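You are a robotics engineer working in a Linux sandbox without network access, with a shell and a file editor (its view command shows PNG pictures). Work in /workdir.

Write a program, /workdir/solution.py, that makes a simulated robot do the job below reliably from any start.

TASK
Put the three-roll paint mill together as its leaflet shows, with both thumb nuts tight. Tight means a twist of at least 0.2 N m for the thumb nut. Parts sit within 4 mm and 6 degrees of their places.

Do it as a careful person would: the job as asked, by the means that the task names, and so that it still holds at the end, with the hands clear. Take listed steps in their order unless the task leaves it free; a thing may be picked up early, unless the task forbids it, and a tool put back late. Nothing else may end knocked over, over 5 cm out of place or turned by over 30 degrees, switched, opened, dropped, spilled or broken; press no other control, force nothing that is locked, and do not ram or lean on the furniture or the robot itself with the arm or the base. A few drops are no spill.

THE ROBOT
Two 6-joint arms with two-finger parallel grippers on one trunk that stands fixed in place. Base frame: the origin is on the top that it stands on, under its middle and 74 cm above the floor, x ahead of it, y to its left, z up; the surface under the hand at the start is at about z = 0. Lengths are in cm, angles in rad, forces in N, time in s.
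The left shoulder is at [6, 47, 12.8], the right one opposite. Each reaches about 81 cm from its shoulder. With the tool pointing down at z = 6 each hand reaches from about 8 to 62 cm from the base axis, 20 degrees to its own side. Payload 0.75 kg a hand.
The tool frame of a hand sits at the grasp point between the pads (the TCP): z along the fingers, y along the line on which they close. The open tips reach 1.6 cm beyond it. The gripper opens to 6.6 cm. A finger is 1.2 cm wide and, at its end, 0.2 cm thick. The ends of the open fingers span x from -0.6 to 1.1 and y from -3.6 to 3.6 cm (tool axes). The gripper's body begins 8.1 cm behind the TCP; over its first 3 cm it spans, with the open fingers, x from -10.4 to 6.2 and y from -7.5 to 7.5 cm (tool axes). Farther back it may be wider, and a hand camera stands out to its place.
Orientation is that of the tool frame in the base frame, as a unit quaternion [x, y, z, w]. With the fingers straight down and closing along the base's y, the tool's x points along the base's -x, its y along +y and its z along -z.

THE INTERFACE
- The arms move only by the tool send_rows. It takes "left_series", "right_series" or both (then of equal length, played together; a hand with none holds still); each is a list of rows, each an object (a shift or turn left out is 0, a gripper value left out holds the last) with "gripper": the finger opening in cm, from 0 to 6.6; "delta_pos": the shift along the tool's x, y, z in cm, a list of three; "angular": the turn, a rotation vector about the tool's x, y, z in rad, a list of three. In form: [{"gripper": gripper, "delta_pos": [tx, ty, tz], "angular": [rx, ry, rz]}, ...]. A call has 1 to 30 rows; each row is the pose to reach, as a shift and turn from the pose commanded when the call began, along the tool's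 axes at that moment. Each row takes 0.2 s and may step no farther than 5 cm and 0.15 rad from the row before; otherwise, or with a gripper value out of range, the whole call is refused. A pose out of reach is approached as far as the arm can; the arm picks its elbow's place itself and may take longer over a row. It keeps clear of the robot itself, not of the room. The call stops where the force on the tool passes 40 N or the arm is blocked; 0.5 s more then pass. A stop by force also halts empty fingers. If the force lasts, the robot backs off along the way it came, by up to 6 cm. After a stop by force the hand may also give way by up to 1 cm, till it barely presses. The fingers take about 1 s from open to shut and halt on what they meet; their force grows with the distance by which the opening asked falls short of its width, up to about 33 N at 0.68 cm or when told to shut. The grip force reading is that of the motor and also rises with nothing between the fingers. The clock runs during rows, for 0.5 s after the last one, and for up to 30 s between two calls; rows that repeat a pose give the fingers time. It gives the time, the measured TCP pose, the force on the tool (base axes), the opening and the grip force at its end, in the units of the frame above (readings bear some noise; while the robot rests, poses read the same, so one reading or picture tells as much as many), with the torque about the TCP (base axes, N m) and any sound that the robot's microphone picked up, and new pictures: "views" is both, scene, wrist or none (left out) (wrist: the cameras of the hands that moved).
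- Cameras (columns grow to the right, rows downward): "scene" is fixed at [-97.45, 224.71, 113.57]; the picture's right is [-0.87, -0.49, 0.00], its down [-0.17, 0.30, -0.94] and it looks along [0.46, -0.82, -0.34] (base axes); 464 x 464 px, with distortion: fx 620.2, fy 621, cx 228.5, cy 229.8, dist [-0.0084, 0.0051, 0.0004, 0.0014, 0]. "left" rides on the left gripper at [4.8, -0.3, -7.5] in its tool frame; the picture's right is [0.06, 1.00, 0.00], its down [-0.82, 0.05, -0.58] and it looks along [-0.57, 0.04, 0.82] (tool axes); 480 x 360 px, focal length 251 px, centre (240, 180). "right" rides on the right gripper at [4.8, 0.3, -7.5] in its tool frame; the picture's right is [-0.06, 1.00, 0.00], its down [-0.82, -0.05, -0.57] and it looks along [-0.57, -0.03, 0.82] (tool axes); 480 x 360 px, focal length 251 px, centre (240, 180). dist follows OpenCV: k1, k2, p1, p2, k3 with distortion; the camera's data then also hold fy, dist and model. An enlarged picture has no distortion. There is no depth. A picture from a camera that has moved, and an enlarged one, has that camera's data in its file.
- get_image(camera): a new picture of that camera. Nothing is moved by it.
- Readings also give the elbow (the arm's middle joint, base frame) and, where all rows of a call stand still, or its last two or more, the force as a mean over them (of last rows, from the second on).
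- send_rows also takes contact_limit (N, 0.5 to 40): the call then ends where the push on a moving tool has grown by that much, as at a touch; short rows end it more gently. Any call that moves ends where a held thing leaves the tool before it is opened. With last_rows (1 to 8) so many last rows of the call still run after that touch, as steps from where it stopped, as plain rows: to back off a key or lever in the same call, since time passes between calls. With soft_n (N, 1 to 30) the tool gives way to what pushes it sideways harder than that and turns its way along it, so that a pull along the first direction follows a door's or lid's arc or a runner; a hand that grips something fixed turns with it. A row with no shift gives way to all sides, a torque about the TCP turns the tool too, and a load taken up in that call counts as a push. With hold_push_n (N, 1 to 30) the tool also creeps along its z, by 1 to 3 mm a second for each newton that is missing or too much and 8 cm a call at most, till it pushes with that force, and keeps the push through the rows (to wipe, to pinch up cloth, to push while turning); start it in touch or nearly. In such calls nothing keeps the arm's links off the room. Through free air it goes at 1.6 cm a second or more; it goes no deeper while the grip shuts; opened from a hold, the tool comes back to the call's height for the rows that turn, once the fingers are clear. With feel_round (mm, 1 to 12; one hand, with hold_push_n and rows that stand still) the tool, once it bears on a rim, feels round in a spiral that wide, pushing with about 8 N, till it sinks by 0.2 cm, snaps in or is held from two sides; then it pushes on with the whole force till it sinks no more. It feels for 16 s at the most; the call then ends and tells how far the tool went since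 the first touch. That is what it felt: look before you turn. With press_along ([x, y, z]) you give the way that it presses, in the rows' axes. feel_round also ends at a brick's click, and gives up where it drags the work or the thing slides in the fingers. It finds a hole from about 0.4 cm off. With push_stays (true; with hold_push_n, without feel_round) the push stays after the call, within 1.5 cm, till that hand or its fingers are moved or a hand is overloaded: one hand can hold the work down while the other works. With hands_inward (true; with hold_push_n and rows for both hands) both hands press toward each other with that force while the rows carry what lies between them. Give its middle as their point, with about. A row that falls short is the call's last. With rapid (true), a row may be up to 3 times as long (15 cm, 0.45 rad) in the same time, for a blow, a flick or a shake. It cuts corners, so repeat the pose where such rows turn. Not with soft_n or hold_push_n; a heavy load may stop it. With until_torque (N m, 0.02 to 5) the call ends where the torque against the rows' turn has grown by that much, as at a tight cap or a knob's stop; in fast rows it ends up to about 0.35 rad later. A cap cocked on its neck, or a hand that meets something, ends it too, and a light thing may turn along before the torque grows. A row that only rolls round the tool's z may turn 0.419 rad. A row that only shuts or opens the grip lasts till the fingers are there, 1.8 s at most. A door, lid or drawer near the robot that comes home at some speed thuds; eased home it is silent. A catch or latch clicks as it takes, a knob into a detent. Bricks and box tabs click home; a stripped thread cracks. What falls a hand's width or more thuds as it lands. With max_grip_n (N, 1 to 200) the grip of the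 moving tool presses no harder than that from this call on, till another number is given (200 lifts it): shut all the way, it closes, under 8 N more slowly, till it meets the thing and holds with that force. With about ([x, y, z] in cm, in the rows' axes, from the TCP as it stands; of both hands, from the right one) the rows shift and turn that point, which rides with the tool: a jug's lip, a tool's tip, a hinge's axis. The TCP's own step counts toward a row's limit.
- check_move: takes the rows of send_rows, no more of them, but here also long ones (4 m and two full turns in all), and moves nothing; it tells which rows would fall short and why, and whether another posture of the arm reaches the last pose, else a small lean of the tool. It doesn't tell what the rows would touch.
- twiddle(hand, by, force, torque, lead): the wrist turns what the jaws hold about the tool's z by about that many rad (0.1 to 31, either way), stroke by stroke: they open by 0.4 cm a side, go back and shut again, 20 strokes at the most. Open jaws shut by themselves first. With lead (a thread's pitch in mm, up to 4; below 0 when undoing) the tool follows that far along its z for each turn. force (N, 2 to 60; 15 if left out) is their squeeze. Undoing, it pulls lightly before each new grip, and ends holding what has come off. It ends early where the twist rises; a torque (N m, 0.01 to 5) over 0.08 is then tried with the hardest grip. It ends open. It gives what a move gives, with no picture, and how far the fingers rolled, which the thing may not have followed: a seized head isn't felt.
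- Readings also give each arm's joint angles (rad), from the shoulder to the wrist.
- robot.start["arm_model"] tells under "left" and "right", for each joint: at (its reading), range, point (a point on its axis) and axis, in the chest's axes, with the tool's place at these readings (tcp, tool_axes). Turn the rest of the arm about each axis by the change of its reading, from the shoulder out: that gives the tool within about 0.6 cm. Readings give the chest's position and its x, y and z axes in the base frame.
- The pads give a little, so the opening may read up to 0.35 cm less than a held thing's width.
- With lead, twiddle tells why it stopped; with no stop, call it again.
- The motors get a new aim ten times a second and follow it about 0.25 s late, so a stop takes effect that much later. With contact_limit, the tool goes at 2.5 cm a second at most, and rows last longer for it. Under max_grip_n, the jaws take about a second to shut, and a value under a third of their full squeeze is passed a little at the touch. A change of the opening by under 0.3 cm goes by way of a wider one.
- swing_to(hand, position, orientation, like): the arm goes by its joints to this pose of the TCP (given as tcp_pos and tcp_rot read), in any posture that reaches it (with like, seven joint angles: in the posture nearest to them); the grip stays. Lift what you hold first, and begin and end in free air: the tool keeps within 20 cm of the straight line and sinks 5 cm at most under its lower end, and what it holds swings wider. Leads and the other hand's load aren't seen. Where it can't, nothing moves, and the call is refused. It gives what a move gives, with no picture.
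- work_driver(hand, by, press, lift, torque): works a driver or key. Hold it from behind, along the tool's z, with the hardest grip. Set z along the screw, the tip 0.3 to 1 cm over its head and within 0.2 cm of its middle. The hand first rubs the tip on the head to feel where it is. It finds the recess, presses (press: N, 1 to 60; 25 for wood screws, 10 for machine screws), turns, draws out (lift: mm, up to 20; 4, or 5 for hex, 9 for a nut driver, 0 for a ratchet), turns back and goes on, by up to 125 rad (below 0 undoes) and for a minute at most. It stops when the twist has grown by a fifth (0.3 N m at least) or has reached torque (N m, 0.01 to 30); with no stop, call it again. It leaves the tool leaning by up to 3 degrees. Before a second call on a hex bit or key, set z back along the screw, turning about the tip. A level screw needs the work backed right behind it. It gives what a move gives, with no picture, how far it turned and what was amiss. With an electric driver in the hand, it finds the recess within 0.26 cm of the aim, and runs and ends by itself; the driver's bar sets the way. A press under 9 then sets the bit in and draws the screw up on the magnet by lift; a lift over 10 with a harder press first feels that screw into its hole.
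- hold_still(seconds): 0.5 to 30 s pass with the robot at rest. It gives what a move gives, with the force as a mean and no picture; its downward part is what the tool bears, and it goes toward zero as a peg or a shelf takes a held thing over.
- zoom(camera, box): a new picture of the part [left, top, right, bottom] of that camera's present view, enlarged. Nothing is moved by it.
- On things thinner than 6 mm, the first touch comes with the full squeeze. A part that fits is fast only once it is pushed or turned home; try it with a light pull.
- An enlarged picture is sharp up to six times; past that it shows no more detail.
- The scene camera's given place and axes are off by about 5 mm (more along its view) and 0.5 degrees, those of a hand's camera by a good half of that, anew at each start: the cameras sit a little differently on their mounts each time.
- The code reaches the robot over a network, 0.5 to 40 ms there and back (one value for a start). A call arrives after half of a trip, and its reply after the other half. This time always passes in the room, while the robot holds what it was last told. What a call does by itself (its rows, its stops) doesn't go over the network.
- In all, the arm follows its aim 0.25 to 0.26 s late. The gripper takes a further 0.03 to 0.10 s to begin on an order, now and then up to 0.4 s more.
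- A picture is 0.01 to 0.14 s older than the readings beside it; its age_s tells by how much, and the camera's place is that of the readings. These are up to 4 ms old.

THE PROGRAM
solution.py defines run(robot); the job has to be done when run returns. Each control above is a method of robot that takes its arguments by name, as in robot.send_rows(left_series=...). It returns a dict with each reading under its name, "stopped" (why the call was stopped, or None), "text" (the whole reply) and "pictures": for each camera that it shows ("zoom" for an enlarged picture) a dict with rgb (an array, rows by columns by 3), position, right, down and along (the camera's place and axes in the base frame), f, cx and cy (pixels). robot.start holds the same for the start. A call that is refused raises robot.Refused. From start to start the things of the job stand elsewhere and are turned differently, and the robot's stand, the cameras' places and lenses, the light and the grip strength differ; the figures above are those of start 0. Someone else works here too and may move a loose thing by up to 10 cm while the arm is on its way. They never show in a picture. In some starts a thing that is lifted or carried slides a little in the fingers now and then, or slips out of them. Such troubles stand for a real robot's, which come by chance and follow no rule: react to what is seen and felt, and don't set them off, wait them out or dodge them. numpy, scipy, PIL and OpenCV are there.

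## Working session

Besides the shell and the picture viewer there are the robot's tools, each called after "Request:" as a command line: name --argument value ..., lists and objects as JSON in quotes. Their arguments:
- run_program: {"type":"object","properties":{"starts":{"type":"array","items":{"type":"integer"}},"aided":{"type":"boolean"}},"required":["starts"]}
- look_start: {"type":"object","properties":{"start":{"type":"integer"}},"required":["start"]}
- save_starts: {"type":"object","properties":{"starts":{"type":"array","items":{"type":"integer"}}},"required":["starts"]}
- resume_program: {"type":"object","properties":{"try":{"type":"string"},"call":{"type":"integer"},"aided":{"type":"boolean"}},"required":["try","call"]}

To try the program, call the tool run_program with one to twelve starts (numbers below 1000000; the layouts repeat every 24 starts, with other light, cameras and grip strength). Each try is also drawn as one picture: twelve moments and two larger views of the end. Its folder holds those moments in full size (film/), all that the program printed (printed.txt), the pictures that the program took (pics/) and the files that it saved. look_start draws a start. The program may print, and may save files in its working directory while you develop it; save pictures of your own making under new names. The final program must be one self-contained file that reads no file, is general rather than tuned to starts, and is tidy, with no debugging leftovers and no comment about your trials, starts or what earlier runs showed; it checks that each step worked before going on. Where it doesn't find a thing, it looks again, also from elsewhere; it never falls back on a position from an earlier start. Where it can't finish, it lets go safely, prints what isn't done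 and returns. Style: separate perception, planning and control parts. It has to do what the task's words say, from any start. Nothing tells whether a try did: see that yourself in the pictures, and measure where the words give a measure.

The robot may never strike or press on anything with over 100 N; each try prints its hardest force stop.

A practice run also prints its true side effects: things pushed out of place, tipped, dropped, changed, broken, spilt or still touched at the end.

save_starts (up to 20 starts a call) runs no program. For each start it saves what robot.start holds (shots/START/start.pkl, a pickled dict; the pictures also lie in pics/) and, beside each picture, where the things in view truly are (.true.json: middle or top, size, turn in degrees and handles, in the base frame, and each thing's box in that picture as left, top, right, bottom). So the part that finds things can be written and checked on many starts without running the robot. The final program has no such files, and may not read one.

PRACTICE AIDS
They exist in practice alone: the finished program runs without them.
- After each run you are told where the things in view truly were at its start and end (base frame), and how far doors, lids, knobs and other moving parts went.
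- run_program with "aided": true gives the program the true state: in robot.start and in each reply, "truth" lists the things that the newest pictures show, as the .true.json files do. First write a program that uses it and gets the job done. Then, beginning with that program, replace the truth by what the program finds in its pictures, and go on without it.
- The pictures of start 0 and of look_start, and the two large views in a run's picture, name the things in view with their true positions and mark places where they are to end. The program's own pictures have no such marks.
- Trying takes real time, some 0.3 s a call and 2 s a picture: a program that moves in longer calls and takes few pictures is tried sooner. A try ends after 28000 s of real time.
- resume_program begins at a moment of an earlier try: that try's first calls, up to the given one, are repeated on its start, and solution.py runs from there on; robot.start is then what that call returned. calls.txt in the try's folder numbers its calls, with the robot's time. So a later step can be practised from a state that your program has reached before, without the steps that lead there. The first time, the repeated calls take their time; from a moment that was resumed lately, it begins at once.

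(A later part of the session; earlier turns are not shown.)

Request:
run_program --starts '[145,150,158,163]' --aided true

```text
start 145: the program ran to its end; ended at 2161 s after 1398 calls; force stops 0; side effects: none; picture: runs/058_start145/film.png
truly, at the start (base frame, cm): two-gear roll middle [34.9, 17.5, 3.4], turned -90.0 degrees; brass-gear roll middle [19.3, 17.3, 2.3], turned -128.0 degrees; black-gear roll middle [42.1, 17.8, 3.4], turned -90.0 degrees; bearing comb middle [20.3, -22.7, 1.9], turned 158.0 degrees; bearing comb middle [16.7, 4.8, 1.9], turned 65.0 degrees; steel hopper middle [35.7, -43.5, 2.0], turned 171.0 degrees; steel apron chute middle [53.7, -36.2, 0.9], turned 120.0 degrees; roll mill crank middle [33.4, -34.0, 5.1], turned 90.0 degrees; thumb nut middle [22.0, -37.4, 0.8], turned 43.0 degrees; thumb nut middle [17.1, -6.7, 0.8], turned -86.0 degrees; leaflet middle [57.7, -3.4, 13.3], turned -88.0 degrees; piston middle [32.4, 32.5, 4.1], turned -90.0 degrees; steel barrel middle [33.4, 40.5, 3.1], turned -90.0 degrees
truly, at the end (base frame, cm): two-gear roll middle [33.4, -4.2, 7.3], turned -90.0 degrees; brass-gear roll middle [37.5, -4.7, 7.3], turned -90.0 degrees; black-gear roll middle [29.3, -3.6, 7.3], turned -90.0 degrees; bearing comb middle [33.4, -9.6, 9.8], turned -90.0 degrees; bearing comb middle [17.4, 6.0, 1.6], turned 176.0 degrees; steel hopper middle [35.6, -4.0, 11.3], turned -90.0 degrees; steel apron chute middle [23.4, -4.0, 4.9], turned -90.0 degrees; roll mill crank middle [42.9, -23.7, 2.4], turned -110.0 degrees; thumb nut middle [31.4, -9.6, 12.0], turned -25.0 degrees; thumb nut middle [31.3, 1.6, 12.0], turned 173.0 degrees; leaflet middle [57.7, -3.4, 13.3],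 turned -88.0 degrees; steel barrel middle [33.4, 40.5, 3.1], turned -90.0 degrees; palm knob middle [23.9, 34.0, 1.2], turned 90.0 degrees; leaflet middle [59.7, 53.0, 13.3], turned -90.0 degrees
158 Trouble: the brass-gear roll does not show in the hand as it was taken
350 Trouble: the fingers read 0.0 cm, which is not the bearing comb
369 Trouble: no hand can get at the bearing comb
377 Trouble: no hand can get at the bearing comb
385 Trouble: no hand can get at the bearing comb
393 Trouble: no hand can get at the bearing comb
401 Trouble: no hand can get at the bearing comb
401 FAILED bearing comb
431 Trouble: the fingers read 0.0 cm, which is not the bearing comb
532 Trouble: stopped in row 10 (right hand): the held thing left the tool
555 Trouble: the bearing comb does not show where it was
684 Trouble: stopped in row 9 (left hand): the held thing left the tool
719 Trouble: stopped in row 9 (left hand): the held thing left the tool
907 Trouble: the fingers read 0.0 cm, which is not the thumb nut
988 Trouble: the fingers read 0.0 cm, which is not the hopper
1024 Trouble: stopped in row 14 (right hand): the held thing left the tool
1132 Trouble: the hopper does not sit in its place
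1268 Trouble: the fingers read 0.0 cm, which is not the crank
1294 Trouble: a move leads out of the right arm's reach
1305 Trouble: no hand can get at the crank
1327 Trouble: a move leads out of the right arm's reach
1338 Trouble: no hand can get at the crank
1392 Trouble: the fingers read 0.7 cm, which is not the crank
1392 FAILED crank
1398 cpu 292

start 150: the program ran to its end; ended at 1488 s after 1033 calls; force stops 2, the hardest at 44 N; side effects: none; picture: runs/058_start150/film.png
truly, at the start (base frame, cm): two-gear roll middle [14.4, 17.2, 2.3], turned 56.0 degrees; brass-gear roll middle [27.7, 17.0, 3.4], turned -90.0 degrees; black-gear roll middle [42.1, 17.8, 3.4], turned -90.0 degrees; bearing comb middle [17.7, -1.4, 1.9], turned 47.0 degrees; bearing comb middle [23.5, -32.6, 1.9], turned 51.0 degrees; steel hopper middle [48.2, -19.6, 2.0], turned 95.0 degrees; steel apron chute middle [38.4, -43.6, 0.9], turned -106.0 degrees; roll mill crank middle [33.4, -34.0, 5.1], turned 90.0 degrees; thumb nut middle [40.4, -27.3, 0.8], turned 25.0 degrees; thumb nut middle [20.2, -12.8, 0.8], turned 148.0 degrees; piston middle [32.4, 32.5, 4.1], turned -90.0 degrees; palm knob middle [23.9, 34.0, 1.2], turned 90.0 degrees; leaflet middle [64.3, -6.0, 13.3], turned -90.0 degrees; steel barrel middle [33.4, 40.5, 3.1], turned -90.0 degrees
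truly, at the end (base frame, cm): two-gear roll middle [33.4, -4.1, 7.3], turned -90.0 degrees; brass-gear roll middle [37.5, -4.4, 7.3], turned -90.0 degrees; black-gear roll middle [29.3, -3.4, 7.3], turned -90.0 degrees; bearing comb middle [12.7, 23.1, 0.8], turned -31.0 degrees; bearing comb middle [33.4, -9.6, 9.8], turned -89.0 degrees; steel hopper middle [35.6, -4.0, 11.3], turned -89.0 degrees; steel apron chute middle [23.4, -4.0, 4.9], turned -90.0 degrees; roll mill crank middle [41.4, -15.2, 5.1], turned 108.0 degrees; thumb nut middle [36.7, -15.5, 0.8], turned 149.0 degrees; thumb nut middle [31.3, 1.6, 12.0], turned -110.0 degrees; leaflet middle [64.3, -6.0, 13.3], turned -90.0 degrees; steel barrel middle [33.4, 40.5, 3.1], turned -90.0 degrees; brass screw cap middle [24.4, 41.0, 0.8], turned 90.0 degrees; piston middle [32.4, 32.5, 4.1], turned -90.0 degrees; palm knob middle [23.9, 34.0, 1.2], turned 90.0 degrees; leaflet middle [59.8, 53.0, 13.3], turned -90.0 degrees
310 Trouble: the fingers read 0.0 cm, which is not the bearing comb
354 Trouble: stopped in row 11 (left hand): the held thing left the tool
394 Trouble: stopped in row 8 (left hand): the held thing left the tool
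432 Trouble: stopped in row 17 (left hand): the held thing left the tool
455 Trouble: the bearing comb does not show where it was
522 Trouble: the fingers met something on their way to the bearing comb
522 FAILED bearing comb
674 Trouble: the fingers read 0.0 cm, which is not the thumb nut
698 Trouble: the fingers met something on their way to the thumb nut
727 Trouble: the fingers met something on their way to the thumb nut
752 Trouble: stopped in row 4 (right hand): the force on the tool passed its limit at 41 N (the readings are from after the stop)
777 Trouble: the fingers met something on their way to the thumb nut
806 Trouble: stopped in row 4 (right hand): the force on the tool passed its limit at 44 N (the readings are from after the stop)
806 FAILED thumb nut
890 Trouble: the fingers read 0.0 cm, which is not the apron chute
972 Trouble: the fingers read 0.0 cm, which is not the crank
1033 cpu 170

start 158: the program ran to its end; ended at 1695 s after 1022 calls; force stops 0; side effects: none; picture: runs/058_start158/film.png
truly, at the start (base frame, cm): two-gear roll middle [48.7, 13.1, 2.3], turned 86.0 degrees; brass-gear roll middle [18.2, 10.7, 2.3], turned -67.0 degrees; black-gear roll middle [33.4, 28.5, 2.0], turned -1.0 degrees; bearing comb middle [28.8, -26.3, 1.9], turned 59.0 degrees; bearing comb middle [42.6, -22.7, 1.9], turned -178.0 degrees; steel hopper middle [6.9, -24.9, 2.0], turned 117.0 degrees; steel apron chute middle [42.0, -39.5, 0.9], turned 150.0 degrees; roll mill crank middle [33.4, -34.0, 5.1], turned 90.0 degrees; thumb nut middle [48.3, -24.9, 0.8], turned 60.0 degrees; thumb nut middle [18.3, -15.1, 0.8], turned -158.0 degrees; piston middle [32.4, 32.5, 4.1], turned -90.0 degrees; leaflet middle [63.8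, 0.8, 13.3], turned -92.0 degrees; steel barrel middle [33.4, 40.5, 3.1], turned -90.0 degrees
truly, at the end (base frame, cm): two-gear roll middle [33.4, -4.2, 7.3], turned -90.0 degrees; brass-gear roll middle [37.5, -4.6, 7.3], turned -90.0 degrees; black-gear roll middle [29.3, -3.4, 7.3], turned -90.0 degrees; bearing comb middle [33.4, -9.6, 9.8], turned -90.0 degrees; bearing comb middle [33.4, 1.6, 9.8], turned -90.0 degrees; steel hopper middle [35.6, -4.1, 11.5], turned -90.0 degrees; steel apron chute middle [23.4, -4.1, 4.9], turned -90.0 degrees; roll mill crank middle [44.3, -15.3, 2.4], turned -92.0 degrees; thumb nut middle [31.3, -9.6, 12.0], turned 108.0 degrees; thumb nut middle [31.4, 1.6, 12.0], turned 82.0 degrees; leaflet middle [63.8, 0.8, 13.3], turned -92.0 degrees; steel barrel middle [33.0, 40.9, 3.1], turned -89.0 degrees; piston middle [31.8, 33.9, 4.1], turned -87.0 degrees; brass screw cap middle [24.4, 41.0, 0.8], turned 90.0 degrees; palm knob middle [23.9, 34.0, 1.2], turned 90.0 degrees; leaflet middle [59.8, 53.0, 13.3], turned -90.0 degrees
223 Trouble: the fingers read 0.0 cm, which is not the black-gear roll
242 Trouble: the black-gear roll is not where it was
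278 Trouble: no black-gear roll is to be seen
316 Trouble: no black-gear roll is to be seen
350 Trouble: no black-gear roll is to be seen
477 Trouble: the fingers read 0.0 cm, which is not the bearing comb
606 Trouble: the fingers read 0.0 cm, which is not the thumb nut
700 Trouble: the fingers read 0.0 cm, which is not the thumb nut
774 Trouble: the hopper does not show where it was
811 Trouble: the fingers read 0.0 cm, which is not the hopper
894 Trouble: the fingers read 0.0 cm, which is not the apron chute
972 Trouble: the fingers read 0.0 cm, which is not the crank
988 Trouble: no hand can get at the crank
996 Trouble: no hand can get at the crank
1004 Trouble: no hand can get at the crank
1012 Trouble: no hand can get at the crank
1020 Trouble: no hand can get at the crank
1020 FAILED crank
1022 cpu 462

start 163: the program ran to its end; ended at 2302 s after 1530 calls; force stops 1, the hardest at 42 N; side effects: none; picture: runs/058_start163/film.png
truly, at the start (base frame, cm): two-gear roll middle [12.6, 15.6, 2.3], turned -136.0 degrees; brass-gear roll middle [27.7, 17.0, 3.4], turned -90.0 degrees; black-gear roll middle [42.2, 26.9, 2.0], turned -129.0 degrees; bearing comb middle [48.1, 6.4, 1.9], turned -7.0 degrees; bearing comb middle [21.5, -16.4, 1.9], turned -149.0 degrees; steel hopper middle [42.9, -24.8, 2.0], turned -77.0 degrees; steel apron chute middle [38.7, -49.1, 0.9], turned -8.0 degrees; roll mill crank middle [33.4, -34.0, 5.1], turned 90.0 degrees; thumb nut middle [36.2, -38.2, 0.8], turned 10.0 degrees; thumb nut middle [49.8, -25.1, 0.8], turned -99.0 degrees; steel barrel middle [33.4, 40.5, 3.1], turned -90.0 degrees; leaflet middle [59.8, 53.0, 13.3], turned -90.0 degrees; piston middle [32.4, 32.5, 4.1], turned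 -90.0 degrees; palm knob middle [23.9, 34.0, 1.2], turned 90.0 degrees; tube socket middle [40.9, 72.0, 2.1], turned -90.0 degrees; yoke middle [33.4, 72.8, 1.6], turned -90.0 degrees
truly, at the end (base frame, cm): two-gear roll middle [33.5, -3.9, 7.3], turned -90.0 degrees; brass-gear roll middle [37.5, -4.6, 7.3], turned -90.0 degrees; black-gear roll middle [29.3, -3.5, 7.3], turned -90.0 degrees; bearing comb middle [33.4, 1.6, 9.8], turned -90.0 degrees; bearing comb middle [33.4, -9.6, 9.8], turned -90.0 degrees; steel hopper middle [35.7, -4.0, 11.5], turned -90.0 degrees; steel apron chute middle [23.4, -4.0, 4.9], turned -90.0 degrees; roll mill crank middle [41.4, -15.2, 5.1], turned 109.0 degrees; thumb nut middle [31.3, -9.6, 12.0], turned -117.0 degrees; thumb nut middle [31.3, 1.6, 12.0], turned 82.0 degrees; leaflet middle [65.4, -9.3, 13.3], turned -90.0 degrees; piston middle [32.4, 32.5, 4.1], turned -90.0 degrees; palm knob middle [23.9, 34.0, 1.2], turned 90.0 degrees; leaflet middle [59.8, 53.0, 13.3], turned -90.0 degrees
99 Trouble: the fingers read 0.0 cm, which is not the two-gear roll
187 Trouble: the fingers read 0.0 cm, which is not the brass-gear roll
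264 Trouble: stopped in row 8 (right hand): the held thing left the tool
426 Trouble: the fingers read 0.0 cm, which is not the bearing comb
587 Trouble: the fingers read 0.0 cm, which is not the bearing comb
604 Trouble: the bearing comb is not where it was
805 Trouble: a move leads out of the right arm's reach
908 Trouble: the fingers read 0.0 cm, which is not the thumb nut
971 Trouble: the thumb nut does not show where it was
990 Trouble: stopped in row 5 (right hand): the force on the tool passed its limit at 42 N (the readings are from after the stop)
1024 Trouble: the fingers read 0.3 cm, which is not the thumb nut
1051 Trouble: the fingers met something on their way to the thumb nut
1125 Trouble: the hopper is not where it was
1191 Trouble: the fingers read 0.0 cm, which is not the hopper
1225 Trouble: the fingers met something on their way to the hopper
1306 Trouble: the fingers read 0.0 cm, which is not the apron chute
1389 Trouble: the fingers read 0.0 cm, which is not the crank
1530 cpu 373
```

```bash
cd /workdir && f(){ awk -v a=$2 -v b=$3 '$1>=a && $1<=b' runs/058_start$1/trace.txt | grep -v -E 'push|rub|frame True|misfit|neighbour|unsettled' | cut -c1-200; echo; }; f 145 340 378; f 145 1260 1395; f 158 965 997
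```

```text
346    held s0.86 n203 d[-0.12 -0.02 -0.08] [ 0.2  1.  -0.2] w 1.56 [16.19  5.19  6.9 ] y64 true [16.8, 4.8, 6.8] y65 t0
348    NOTE heard thud
350 DROPPED bearing comb share 0.40 from [24.35  0.61 22.69] true [17.4, 6.0, 1.6] y176 t172
350 >>> Trouble: the fingers read 0.0 cm, which is not the bearing comb
359   refind bearing comb False [0, 0, 0] [24.08  1.18 24.4 ] y2 up [-0.3 -0.1  0.9] moved 0.0 true [17.4, 6.0, 1.6] y176 t172
363   refind bearing comb True [0, 0, 0.33] [16.34  6.39  2.19] y174 up [-0.1  0.  -1. ] moved 21.1 true [17.4, 6.0, 1.6] y176 t172
369   refind bearing comb True [0.34, 0.34, 0] [16.66  6.34  2.13] y175 up [-0.1 -0.  -1. ] moved 0.3 true [17.4, 6.0, 1.6] y176 t172
369 >>> Trouble: no hand can get at the bearing comb
377   refind bearing comb True [0.34, 0.33, 0] [16.65  6.29  2.12] y175 up [-0.1 -0.  -1. ] moved 0.0 true [17.4, 6.0, 1.6] y176 t172
377 >>> Trouble: no hand can get at the bearing comb

1264    held s0.81 n69 d[ 0.01 -0.08 -0.03] [ 0.2 -0.4 -0.1] w 2.11 [ 32.2  -36.69   9.94] y88 true [33.3, -36.9, 10.0] y-144 t90
1268 DROPPED crank share 0.16 from [ 37.74 -31.95  14.13] true [34.8, -23.2, 1.0] y-91 t86
1268 >>> Trouble: the fingers read 0.0 cm, which is not the crank
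1277   refind crank True [0, 0.74, 0.57] [ 33.96 -22.84   1.  ] y6 up [ 1.  -0.   0.1] moved 11.8 true [34.8, -23.2, 1.0] y-91 t86
1283   refind crank True [0, 0.69, 0.56] [ 33.86 -22.95   1.05] y26 up [ 1.  -0.   0.1] moved 0.1 true [34.8, -23.2, 1.0] y-91 t86
1283 TAKE crank right slant 49 at [-0.15 -1.8  -4.43] open 2.44 cost 2.0 out [[0.0, 0.0, 8.0]]
1288    measure s0.54 n388 d[-0.28  0.37 -0.06] [ 0.1  1.5 -0.4] a0.91 [ 34.21 -22.99   0.75] y18 true [34.8, -23.2, 1.0] y-91 t86
1291    measure s0.52 n310 d[-0.05  0.24  0.04] [ 2.6  0.1 -0.4] a0.75 [ 34.45 -22.95   0.69] y15 true [34.8, -23.2, 1.0] y-91 t86
1294 >>> Trouble: a move leads out of the right arm's reach
1305   refind crank True [0, 0.69, 0.55] [ 33.91 -22.93   1.09] y18 up [ 1.  -0.   0.1] moved 0.6 true [34.8, -23.2, 1.0] y-91 t86
1305 >>> Trouble: no hand can get at the crank
1313   refind crank True [0, 0.69, 0.55] [ 33.88 -22.95   1.05] y22 up [ 1.  -0.   0.1] moved 0.1 true [34.8, -23.2, 1.0] y-91 t86
1313 TAKE crank right slant 49 at [-0.15 -1.8  -4.43] open 2.94 cost 2.9 out [[0.0, 0.0, 8.0]]
1318    measure s0.55 n388 d[-0.29  0.33 -0.03] [ 0.3  1.  -0.3] a0.89 [ 34.2  -22.96   0.74] y16 true [34.8, -23.2, 1.0] y-91 t86
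1322    measure s0.55 n307 d[-0.08  0.39 -0.01] [4.9 0.7 0.2] a0.78 [ 34.58 -22.97   0.65] y16 true [34.8, -23.2, 1.0] y-91 t86
1327 >>> Trouble: a move leads out of the right arm's reach
1338   refind crank True [0, 0.69, 0.55] [ 33.9  -22.87   1.12] y16 up [ 1.  -0.   0.1] moved 0.7 true [34.8, -23.2, 1.0] y-91 t86
1338 >>> Trouble: no hand can get at the crank
1346   refind crank True [0, 0.7, 0.56] [ 33.88 -22.95   1.09] y26 up [ 1.  -0.1  0.1] moved 0.1 true [34.8, -23.2, 1.0] y-91 t86
1346 TAKE crank right slant 7 at [-0.25 -2.   -4.43] open 2.44 cost 3.3 out [[0.0, 0.0, 0.5]]
1350    measure s0.43 n402 d[-0.28 -0.02  0.06] [ 0.5 -1.   1.9] a0.97 [ 33.84 -22.86   0.83] y43 true [34.8, -23.2, 1.0] y-91 t86
1353    measure s0.44 n446 d[ 0.03 -0.05  0.06] [-0.5  1.3 -0.8] a0.78 [ 33.79 -22.8    0.86] y32 true [34.8, -23.2, 1.0] y-91 t86
1363    held s0.53 n199 d[0.09 0.15 0.13] [-1.4  0.5 -1.5] w 1.56 [ 33.77 -22.79   0.97] y30 true [34.6, -23.1, 1.0] y-93 t87
1378   refind crank True [0, 0.69, 0.56] [ 39.03 -22.91   1.08] y24 up [ 1.  -0.1  0.1] moved 0.3 true [39.9, -23.2, 1.0] y-91 t86
1378 TAKE crank right slant 7 at [-0.25 -2.   -4.43] open 2.94 cost 0.6 out [[0.0, 0.0, 5.0]]
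1382    measure s0.54 n388 d[0.03 0.02 0.02] [-0.6 -0.8 -0.8] a0.98 [ 39.04 -22.89   1.11] y20 true [39.9, -23.2, 1.0] y-91 t86
1385    measure s0.50 n385 d[-0.03 -0.01  0.03] [-0.3 -0.1 -0.2] a0.90 [ 39.03 -22.86   1.08] y19 true [39.9, -23.2, 1.0] y-91 t86
1392 >>> Trouble: the fingers read 0.7 cm, which is not the crank
1392 >>> FAILED crank

968    held s0.83 n67 d[ 0.02 -0.09 -0.05] [ 0.1 -0.5 -0.1] w 2.09 [ 33.41 -36.85   9.96] y90 true [33.3, -37.1, 10.0] y-173 t90
970    NOTE heard thud
972 DROPPED crank share 0.55 from [ 43.78 -20.95  16.53] true [44.3, -15.3, 2.4] y-92 t3
972 >>> Trouble: the fingers read 0.0 cm, which is not the crank
982   refind crank True [0, 0.55, 0.44] [ 44.29 -14.7    2.31] y87 up [-0. -1.  0.] moved 9.8 true [44.3, -15.3, 2.4] y-92 t3
988   refind crank True [0, 0.45, 0.46] [ 44.27 -14.42   2.5 ] y87 up [-0.  -1.   0.1] moved 0.6 true [44.3, -15.3, 2.4] y-92 t3
988 >>> Trouble: no hand can get at the crank
996   refind crank True [0, 0.48, 0.45] [ 44.27 -14.8    2.34] y88 up [ 0.  -1.   0.1] moved 0.6 true [44.3, -15.3, 2.4] y-92 t3
996 >>> Trouble: no hand can get at the crank
```

```bash
cd /workdir && cat src/fa_grasps.py src/c_parts.py
```

```text
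# ======================================================================================
# Planning: how to take a part and where to put it
# ======================================================================================

HOVER, RETREAT, RELEASE, SKIM, EASE = 6.0, 3.5, 0.5, 0.5, 14 * DEG
AWKWARD = 4.0  # the cost of a take that leaves the fingers hardly any room


def nearest(arms, point):
    return min(arms, key=lambda arm: np.linalg.norm(arm.linkage.shoulder - point))


def line_room(room, start, end, count=4):
    """The least room on a straight move; far below zero where it is out of reach."""
    path = [room.linkage.solve(between(start, end, share), 0.06) for share in np.linspace(0, 1, count)]
    return -9.0 if any(joints is None for joints in path) else min(map(room, path))


class Take:
    """How an arm takes a part: the grip, the opening on the way in, and the shifts that lead out."""

    def __init__(self, arm, grip, opening, way_out, cost):
        self.arm, self.grip, self.opening, self.way_out, self.cost = arm, grip, opening, way_out, cost


class Transfer:
    """A take, and where the part goes: to a seat, short of which it is let go if the fingers have
    no room there, or else to a place on the bench."""

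    def __init__(self, take, seat=None, short=0.0, place=None):
        self.take, self.seat, self.short, self.place = take, seat, short, place


def ways_out(world, thing):
    """Ways to lift a part, the simplest first.  One that lies under something is first drawn aside."""
    pegs = [world.fixtures.get(POST), world.calibration.frame() @ CRANK.seats[0]]
    if thing.kind is CRANK and any(peg is not None and gap(thing.place, peg)[0] < 2.5 for peg in pegs):
        off = thing.place[:3, :3] @ CRANK.way_in
        return [[off, off + 5 * Z]]
    sides = [length * rot(Z * (heading(thing.place) + angle))[:, 0]
             for length in (1.5, 3, 4.5) for angle in np.arange(8) * np.pi / 4]
    return ([[height * Z] for height in (5, 8, 11, 14)]
            + [[side + 0.3 * Z, side + height * Z] for side in sides for height in (5, 13)])


def plan_way_out(world, arm, thing, grip):
    tool = thing.place @ grip.tool
    room = Room(world, arm, grip.width, apply(inv(grip.tool), thing.kind.points), [thing])
    least = min(0, line_room(room, tool, tool, 1)) - 0.15
    for clear, way in itertools.product((1.2, 0.4), ways_out(world, thing)):
        poses = [tool] + [shifted(tool, shift) for shift in way]
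        if line_room(room, poses[-1], poses[-1], 1) > clear + grip.droop and all(
                line_room(room, a, b, 2 + int(gap(a, b)[0] / 0.8)) > least for a, b in itertools.pairwise(poses)):
            return way
    return None


def plan_take(world, arm, thing, grip, lifting=True):
    """How an arm can take a part with a grip, or None.  A lack of room adds to the cost."""
    tool = thing.place @ grip.tool
    shut = line_room(Room(world, arm, grip.width, without=[thing]), tool, tool, 1)
    choices = []
    for spare in (spare for spare in (2.0, 1.4, 0.9) if spare <= grip.spare and shut > -0.1):
        opening = min(FULL_OPENING, grip.width + spare)
        least = min(shut, line_room(Room(world, arm, opening, without=[thing]), tool, tool @ pose(-Z * HOVER), 6))
        if least > -0.1:
            choices.append((2 * max(0, 0.5 - least) + 10 * max(0, 0.05 - least) + 0.3 * (2.0 - spare), opening))
        if least >= min(shut, 0.5):
            break
    way_out = choices and (plan_way_out(world, arm, thing, grip) if lifting else [SKIM * Z])
    if not way_out:
        return None
    cost, opening = min(choices)
    cost += max(0, -line_room(Room(world, arm, opening, without=[thing], berth=1.2), tool, tool @ pose(-Z * HOVER), 3))
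    return Take(arm, grip, opening, way_out, cost + 0.3 * (len(way_out) - 1) + world.tried(arm, tool))


def plan_put(world, arm, thing, grip, seat):
    """How far short of a seat the part has to be let go; None if the hand can't put it there."""
    frame, kind = world.calibration.frame(), thing.kind
    tool, way = frame @ seat @ grip.tool, frame[:3, :3] @ kind.way_in
    room = Room(world, arm, grip.width + RELEASE, without=[thing])
    for short in np.arange(0, kind.fall + 0.01, 0.1):
        end = shifted(tool, short * unit(way))
        if line_room(room, end, end, 1) > -0.05:
            least = min(line_room(room, end, shifted(tool, way + 1.5 * Z), 5),
                        line_room(room, end, end @ pose(-Z * RETREAT)))
            return short if least > -0.05 else None
    return None


def plan_transfer(world, arms, thing, seat, limit=np.inf):
    """The cheapest way for one hand to take a part and put it in a seat, or None."""
    kind, choices = thing.kind, []
    for arm, grip in itertools.product(arms, kind.grips):
        take = thing.place @ grip.tool
        if grip.use == MOUNTS and slant(take) < 1.0 and arm.linkage.solve(take, 0.06) is not None:
            for turn in kind.turns:
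                put = world.calibration.frame() @ seat @ turn @ grip.tool
                joints = arm.linkage.solve(put, 0.06)
                if joints is not None:
                    strain = 0.05 * abs(joints[5]) + 2 * max(0, 0.9 - joints[2]) + 0.5 * world.tried(arm, put)
                    choices.append((grip.cost + slant(take) + slant(put) + strain, arm, grip, seat @ turn))
    best, takes = None, {}
    for cost, arm, grip, turned in sorted(choices, key=lambda choice: choice[0]):
        if cost >= limit:
            break
        if (arm, grip) not in takes:
            takes[arm, grip] = plan_take(world, arm, thing, grip)
        take = takes[arm, grip]
        short = plan_put(world, arm, thing, grip, turned) if take and cost + take.cost < limit else None
        if short is not None and cost + take.cost + 0.5 * short < limit:
            best, limit = Transfer(take, turned, short), cost + take.cost + 0.5 * short
    return best


def free_places(world, thing, rest, arms):
    """Poses in which a part can lie on the bench in a rest, the handiest for these arms and roomiest first."""
    frame = world.calibration.frame()
    cells = np.stack(np.meshgrid(np.arange(-4, 72), np.arange(-70, 44), [1.5], indexing="ij"), -1).reshape(76, 114, 3)
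    points = cells.reshape(-1, 3)
    reserved = [(kind.shape, shifted(frame @ kind.seats[0], -2 * Z)) for kind in (CHUTE, CRANK)]
    others = [other.distance(apply(inv(place), points), 5) for other, place in world.obstacles([thing]) + reserved]
    free = np.min([points[:, 0] - 2, world.clutter.distance(points) - 1.5, *others], axis=0).reshape(cells.shape[:2])
    spots = cells[12:-12:2, 12:-12:2].reshape(-1, 3) * [1, 1, 0]
    stretch = np.abs(cdist(spots[:, :2], [arm.linkage.shoulder[:2] for arm in arms]) - 36).max(1)
    choices = []
    for turn in turns_about(Z, range(0, 360, 30)):
        lying = resting(thing.kind.shape, (turn @ rest)[:3, :3])
        index = np.round(spots[:, None] + apply(lying, thing.kind.points) - cells[0, 0]).astype(int)
        room = free[index[..., 0], index[..., 1]].min(1)
        costs = np.maximum(stretch, 12) - 3 * np.minimum(room, 4)
        choices += [(costs[k], shifted(lying, spots[k])) for k in np.flatnonzero(room > 1.5)]
    return [place for _, place in sorted(choices, key=lambda choice: choice[0])]


def eased(kind, place, grip):
    """A resting pose, tipped a little if the tool is then more upright.  The part falls back by itself."""
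    tool = place @ grip.tool
    tip = rot(unit(np.cross(tool[:3, 2], -Z)) * np.clip(slant(tool) - 0.65, 0, EASE))
    tipped = pose(place[:3, 3], tip @ place[:3, :3])
    return shifted(tipped, -Z * apply(tipped, kind.shape.corners)[:, 2].min())


def grips_for(kind, rank):
    """The grips with which a part can be put down in a rest of this rank."""
    return [grip for grip in kind.grips if grip.use >= LIFTS and slant(kind.rest_for(grip, rank) @ grip.tool) < 1.1]


def plan_set_down(world, arms, thing, seat, takes, rank):
    """A place on the bench to which one of these takes can bring a part, in a rest of this rank, and
    from which it can be mounted or turned further."""
    kind, before = thing.kind, thing.place
    mounter = nearest(arms, (world.calibration.frame() @ seat)[:3, 3])
    onward_grips, choices = grips_for(kind, rank - 1) if rank else [], []
    for take in takes[:4]:
        room, count = Room(world, take.arm, take.grip.width + RELEASE, without=[thing], berth=1.5), len(choices)
        places = free_places(world, thing, kind.rest_for(take.grip, rank), [take.arm, mounter])
        for order, place in enumerate(places[:1500]):
            tool = eased(kind, place, take.grip) @ take.grip.tool
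            if len(choices) < count + 10 and slant(tool) < 0.9 and not world.tried(take.arm, tool) and all(
                    line_room(room, tool, shifted(tool, HOVER * way)) > 0 for way in (Z, -tool[:3, 2])):
                choices.append((take.cost + order / 200 + 0.1 * (len(choices) - count), take, place))
    try:
        for tried, (_, take, thing.place) in enumerate(sorted(choices, key=lambda choice: choice[0])[:25]):
            limit = 1.8 + 0.2 * tried
            if (any(onward.cost < limit for onward in handy_takes(world, arms, thing, onward_grips)) if rank
                    else plan_transfer(world, arms, thing, seat, limit)):
                return Transfer(take, place=eased(kind, thing.place, take.grip))
    finally:
        thing.place = before
    return None


def handy_takes(world, arms, thing, grips, lifting=True):
    """The best few takes of a part with these grips."""
    choices = [(grip.cost + slant(thing.place @ grip.tool), arm, grip) for arm in arms for grip in grips
               if slant(thing.place @ grip.tool) < 1.0 and arm.linkage.solve(thing.place @ grip.tool, 0.06) is not None]
    takes = []
    for cost, arm, grip in sorted(choices, key=lambda choice: choice[0]):
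        take = len(takes) < 8 and plan_take(world, arm, thing, grip, lifting)
        if take:
            take.cost += cost
            takes.append(take)
    takes.sort(key=lambda take: take.cost)
    return [take for take in takes if take.cost < takes[0].cost + 0.8]


def plan_relay(world, arms, thing, seat):
    """How to carry a part to a better place on the bench, turning it up if it has fallen over, or None."""
    for rank in range(thing.kind.rank(thing.place) + 1):
        takes = handy_takes(world, arms, thing, grips_for(thing.kind, rank))
        transfer = takes and plan_set_down(world, arms, thing, seat, takes, rank)
        if transfer:
            return transfer
    return None


def longest_slide(room, thing, take, way, yaw):
    """Where a part lies when it is slid one way as far as there is room, 5 cm at most, and turned; or None."""
    middle = pose(thing.centre)
    turned = middle @ pose(rotation=rot(Z * yaw)) @ inv(middle) @ thing.place
    start = shifted(thing.place, SKIM * Z) @ take.grip.tool
    least = min(0.1, room.of_hand(start) - 0.1)
    for length in np.arange(5, 0.3, -0.15):
        place = shifted(turned, length * way)
        end = shifted(place, SKIM * Z) @ take.grip.tool
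        if room.of_hand(end) > 0.1 and all(room.of_hand(between(start, end, k / 6)) > least for k in range(1, 6)):
            return place if line_room(room, start, end) > least - 0.1 else None
    return None


def plan_slide(world, arms, thing, limit):
    """How to slide a part a little way, to where it can be lifted at less than this cost, or None."""
    takes, before = handy_takes(world, arms, thing, thing.kind.grips, False), thing.place
    rooms = [Room(world, take.arm, take.opening, apply(inv(take.grip.tool), thing.kind.points), [thing])
             for take in takes]
    best, lifts = None, grips_for(thing.kind, thing.kind.rank(before))
    for yaw, way in itertools.product(LEANS, turns_about(Z, range(0, 360, 30))):
        places = ((take, longest_slide(room, thing, take, way[:3, 0], yaw)) for take, room in zip(takes, rooms))
        take, place = next(((take, place) for take, place in places if place is not None), (None, None))
        if take and abs(yaw) + 1.5 < limit:
            thing.place = place
            cost = abs(yaw) + min([onward.cost for onward in handy_takes(world, arms, thing, lifts)], default=np.inf)
            thing.place = before
            if cost < limit:
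                best, limit = Transfer(take, place=place), cost
    return best


def on_frame(world, thing):
    """Whether a loose part lies in the mill's frame, where the rolls would shut it in."""
    return (np.abs(apply(inv(world.calibration.frame()), thing.centre) - FRAME.centre)[:2] < FRAME.half[:2] - 1).all()


def plan_twist(linkage, axis, hold, roll):
    """The joints that have the tool at `hold` in these axes, turned about their z till the wrist has this roll."""
    angle = 0.0
    for _ in range(3):
        joints = linkage.solve(axis @ pose(rotation=rot(Z * angle)) @ hold, roll_free=True)
        if joints is None:
            raise Trouble("the stud is out of the arm's reach")
        angle += joints[5] - roll
    return joints
DOWN = np.diag([-1.0, 1.0, -1.0])


SLIDES, LIFTS, MOUNTS = range(3)


class Grip:
    """A way to hold a part.

    tool    the tool's pose in the part's axes
    width   what the fingers hold between them
    use     whether it only slides the part, also lifts it, or also mounts it
    spare   how much wider the fingers may be open
    droop   how far the part's far end may sink
    """

    def __init__(self, tool, width, cost=0.0, use=MOUNTS, spare=2.0, droop=0.0):
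        self.tool, self.width, self.cost, self.use, self.spare, self.droop = tool, width, cost, use, spare, droop


def pinch(point, closing, approach, depth, width, lean=0.0, cost=0.0, **more):
    """A grip in which the fingertips reach `depth` past a point, and lean about the line on which they close."""
    axes = np.column_stack([np.cross(closing, approach), closing, approach]) @ rot(Y * lean)
    return Grip(pose(point, axes) @ pose((-FINGER_MIDDLE, 0, depth - FINGERTIP)), width, cost + abs(lean), **more)


class Kind:
    """A kind of part.

    seats     its places in the mill, in the order of the leaflet
    turns     the turns that leave it as it is
    grips     the ways to hold it
    way_in    from where it is pushed to its seat, in the mill's axes
    fall      how far above its seat it may be let go
    detour    the shifts from its seat by which it comes there, if not from straight above
    rests     lists of the turns in which it can lie on the bench, by rank: it can be mounted from
              those of the first list, and be turned from each rank to the one before
    """

    def __init__(self, name, shape, seats, turns, grips, way_in, fall=0.0, detour=(), rests=([pose()],)):
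        self.name, self.shape, self.seats, self.turns, self.grips = name, shape, seats, turns, list(grips)
        self.way_in, self.fall, self.detour, self.rests = np.array(way_in, float), fall, detour, rests
        self.points = shape.wire(0.8)
        self.matters = 1 - np.abs(unit(rotvec(turns[1][:3, :3]))) if len(turns) > 2 else np.ones(3)

    def rank(self, place):
        """The rank of the rest that a pose is nearest to."""
        return np.argmax([max((rest @ turn)[2, :3] @ place[2, :3] for rest in rests for turn in self.turns)
                          for rests in self.rests])

    def upright(self, place):
        """A pose, turned as far as the part stays the same, till its z points up or else toward the robot."""
        for _ in range(6):
            place = max((place @ turn for turn in self.turns), key=lambda turned: turned[:3, 2] @ (Z - 0.1 * X))
        return place

    def rest_for(self, grip, rank):
        """The rest of a rank in which the tool is most upright with this grip."""
        return min((rest @ turn for rest in self.rests[rank] for turn in self.turns),
                   key=lambda rest: slant(rest @ grip.tool))


def slant(tool):
    """How far the tool's axis is from pointing straight down."""
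    return np.arccos(np.clip(-tool[2, 2], -1, 1))


def turns_about(axis, degrees):
    return [pose(rotation=rot(axis * angle * DEG)) for angle in degrees]


SIDES, LEANS = (-1, 1), np.array([0, -15, 15, -30, 30]) * DEG


def roll_grips(left_gear, right_gear, balance):
    """A roll is held round its body.  Where the fingers can't get round that, it is lifted by the
    faces of a gear, or slid by a spindle."""
    for turn, side in itertools.product(turns_about(Y, (0, -15, 15, -30, 30)), SIDES):
        across, down, cost = turn[:3, 0] * side, -turn[:3, 2], 1.5 * abs(turn[0, 2])
        for lean in (0, -15, 15, -28, 28, -38, 38):
            yield pinch(Y * balance, across, down, 0.7, 4.0, lean * DEG, cost)
        for end, gear in zip(SIDES, (right_gear, left_gear)):
            for lean in LEANS[:3]:
                yield pinch(Y * end * 2.8, across, down, 0.7, 4.0, lean, cost + 1.0, use=LIFTS)
            for aside in (0, -1.2, 1.2) if gear else ():
                yield pinch(apply(turn, (aside, end * 7.135, 0)), Y * side, down, 0.4 if aside else -0.7, 0.79, 0.0,
                            cost + 1.5, use=LIFTS if aside or gear[0] > 2 else SLIDES, spare=1.0, droop=2.0)
            for lean in (15, 30):
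                yield pinch(Y * end * (7.135 if gear else 5.95), across, down, 0.5, 2 * gear[0] if gear else 1.2,
                            -lean * side * end * DEG, cost, use=SLIDES)


def comb_grips():
    """Across its bar.  On its side it is held from bar to block.  It is turned by its middle block."""
    for side, lean in itertools.product(SIDES, LEANS):
        for x in (2.1, -2.05):
            yield pinch((x, 0, 2.25), Y * side, -Z, 0.38, 1.6, lean, 0.5 * (side * x < 0) + 0.6 * (x > 0))
        for x in (-4.1, 0, 4.1):
            yield pinch((x, 0, 2.25), Y * side, -Z, 0.8, 1.6, lean, 0.2 * abs(x), use=LIFTS)
        for flank in SIDES:
            yield pinch((0, 0, 1.3), Z * side, -Y * flank, 0.3, 2.6, lean, use=LIFTS)
    for flank in SIDES:
        for side, angle, y in ((flank, 62, 0.4), (-flank, 54, 0.38)):
            approach = -rot(-X * flank * angle * DEG)[:, 2]
            yield pinch((0, flank * y, 0.6), X * side, approach, 0, 1.11, use=LIFTS, spare=1.4)
        for side, angle in itertools.product(SIDES, (110, 125, 140)):
            approach = -rot(-X * flank * angle * DEG)[:, 2]
            yield pinch((0, 0, 0.8), X * side, approach, 0, 1.11, cost=0.5, use=LIFTS, spare=1.4)


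def nut_grips():
    for turn, side, (lean, depth) in itertools.product(
            turns_about(Z, range(0, 360, 30)), SIDES,
            ((0, 0.7), (20, 0.6), (40, 0.5), (52, 0.45), (90, 0.5), (133, 0.05), (142, 0.05), (180, 0.25))):
        if lean % 180 or side > 0:
            yield pinch((0, 0, 1.0), turn[:3, 1], -turn[:3, :3] @ rot(Y * side * lean * DEG)[:, 2], depth, NUT_WIDTH,
                        use=LIFTS if lean else MOUNTS)


def hopper_grips():
    """Across its top, or else by one wall.  It is turned by an end wall."""
    for side, lean in itertools.product(SIDES, LEANS):
        yield pinch((0, side * 1.5, 3.9), X * side, -Z, 0.8, 4.6, lean)
        for wall in SIDES:
            along, _, up = rot(Y * wall * 0.2).T
            yield pinch((0, wall * 4.23, 3.5), Y * side, -Z, 0.5, 0.24, lean, 1.0)
            yield pinch((wall * 2.08, 0, 3.5), along * side, -up, 0.5, 0.23, lean, 1.0, use=LIFTS, spare=1.4)
            yield pinch((wall * 1.9, 0, 2.0), up * side, -along * wall, 0.7, 4.08, lean, use=LIFTS)
    for side, wall, flank in itertools.product(SIDES, SIDES, SIDES):
        for x, z, angle in ((0.9, 3.6, 40), (0.45, 0.2, 136), (0, 0.3, 180)):
            approach = -rot(Y * flank * angle * DEG)[:, 2]
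            yield pinch((-flank * x, wall * 4.23, z), Y * side, approach, 0.4, 0.24, 0.0, 1.0, use=LIFTS, spare=1.4)


def chute_grips():
    for side, lean, wall, x in itertools.product(SIDES, LEANS, SIDES, (-3.8, -6, -1.2)):
        yield pinch((x, wall * 4.36, 0.7), Y * side, -Z, 0.5, 0.28, lean, 0.2 * abs(x + 3.8),
                    use=MOUNTS if x == -3.8 else LIFTS)


def crank_grips():
    """Across its hub.  On its side it is turned on to the hub's inner face by its handle."""
    for side in SIDES:
        for lean in LEANS[:3]:
            yield pinch((0, -1.0, 0), X * side, -Z, 0.6, 2.2, lean, 0.5 * (side < 0))
        for angle in (40, 48, 90):
            yield pinch((0, -1.25, 0), X * side, -rot(X * angle * DEG)[:, 2], 0.55, 2.2, 0.0, 0.8,
                        use=MOUNTS if angle < 90 else LIFTS)
        for flank, angle in itertools.product(SIDES, (38, 52, 90)):
            approach = rot(Z * flank * angle * DEG)[:, 1]
            yield pinch((0, -2.0, -4.43), Z * side, approach, 0.25, 1.54, use=LIFTS, spare=1.4)


def roll_kind(name, left_gear, right_gear, slot, balance):
    return Kind(name, roll_shape(left_gear, right_gear), [pose((slot * PITCH, 0, ROLL_HEIGHT))],
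                turns_about(Y, (0, -15, 15, -30, 30)), roll_grips(left_gear, right_gear, balance), (0, 0, 6.2), 1.9)


TWO_GEAR_ROLL = roll_kind("two-gear roll", (2.72, BLACK), (1.46, BRASS), 0, 0.4)
BRASS_GEAR_ROLL = roll_kind("brass-gear roll", None, (2.72, BRASS), 1, -0.7)
BLACK_GEAR_ROLL = roll_kind("black-gear roll", (1.46, BLACK), None, -1, 0.3)
COMB = Kind("bearing comb", comb_shape(), [pose((0, y, COMB_TOP - 2.6)) for y in (COMB_Y, -COMB_Y)], [pose()],
            comb_grips(), (0, 0, 2.6), 0.5, rests=([pose()], turns_about(X, (90, -90))))
NUT = Kind("thumb nut", nut_shape(), [pose((STUD_X, y, COMB_TOP)) for y in (COMB_Y, -COMB_Y)],
           turns_about(Z, range(0, 360, 30)), nut_grips(), (0, 0, 2.5),
           rests=[turns_about(Y, [angle]) for angle in (0, 90, 180)])
HOPPER = Kind("hopper", hopper_shape(), [pose((PIN_X, 0, COMB_TOP - 1.14))], turns_about(Z, (0, 180)),
              hopper_grips(), (0, 0, 2.0), rests=[turns_about(Y, [angle]) for angle in (0, 78.5, 180)])
CHUTE = Kind("apron chute", chute_shape(), [pose(CHUTE_PIN, rot(-Y * CHUTE_SLOPE))], [pose()],
             chute_grips(), (0, 0, 3.3))
CRANK = Kind("crank", crank_shape(), [pose(DRIVE)], [pose()], crank_grips(), (0, -2.9, 0),
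             detour=[(0, 5, 10), (0, -4.4, 10), (0, -4.4, 0)], rests=(turns_about(X, [-87]), turns_about(Y, (86, -86))))
ROLLS = [TWO_GEAR_ROLL, BRASS_GEAR_ROLL, BLACK_GEAR_ROLL]
LEAFLET_ORDER = [*ROLLS, COMB, NUT, HOPPER, CHUTE, CRANK]

# What else the arms must keep off: the robot's own mast and arm bases, and, in the mill's axes, the
# walls of the room's corner and the rear of the next work place.
TRUNK = Shape([Cylinder(2, 0, 8.5, 4.7, BLACK),
               Polyhedron([(x + dx, y, z) for x, z in ((0, 8), (-16, 60)) for dx in (-2.5, 2.5) for y in (-2.5, 2.5)],
                          BLACK)])
ARM_BASE = Shape([Cylinder(2, -12.8, -11.8, 10.5, BLACK), Cylinder(2, -11.8, 4, 6.8, BLACK),
                  box((-19, 0), (-5.5, 5.5), (-12.8, -4.5), BLACK)])
WALLS = Shape([box((-200, 200), (-100, -60.5), (0, 200), TABLE), box((43, 100), (-200, 200), (0, 200), TABLE),
               prism(1, 36, 200, [(16.7, 0), (30, 26.5), (43, 26.5), (43, 0)], TABLE)])

# The leaflet leans back from its foot, which runs along y, and stands on a flap.
BOARD = Shape([prism(1, -21, 21, [(0, 0), (13.3, 26.5), (13.6, 26.5), (0.3, 0)], PAPER)])
LEAFLET = Shape([prism(1, -21, 21, [(0, 0), (13.3, 26.5), (19.3, 0)], PAPER)])
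CRANK_ON_POST = Shape(CRANK.shape.solids + POST.solids)
```

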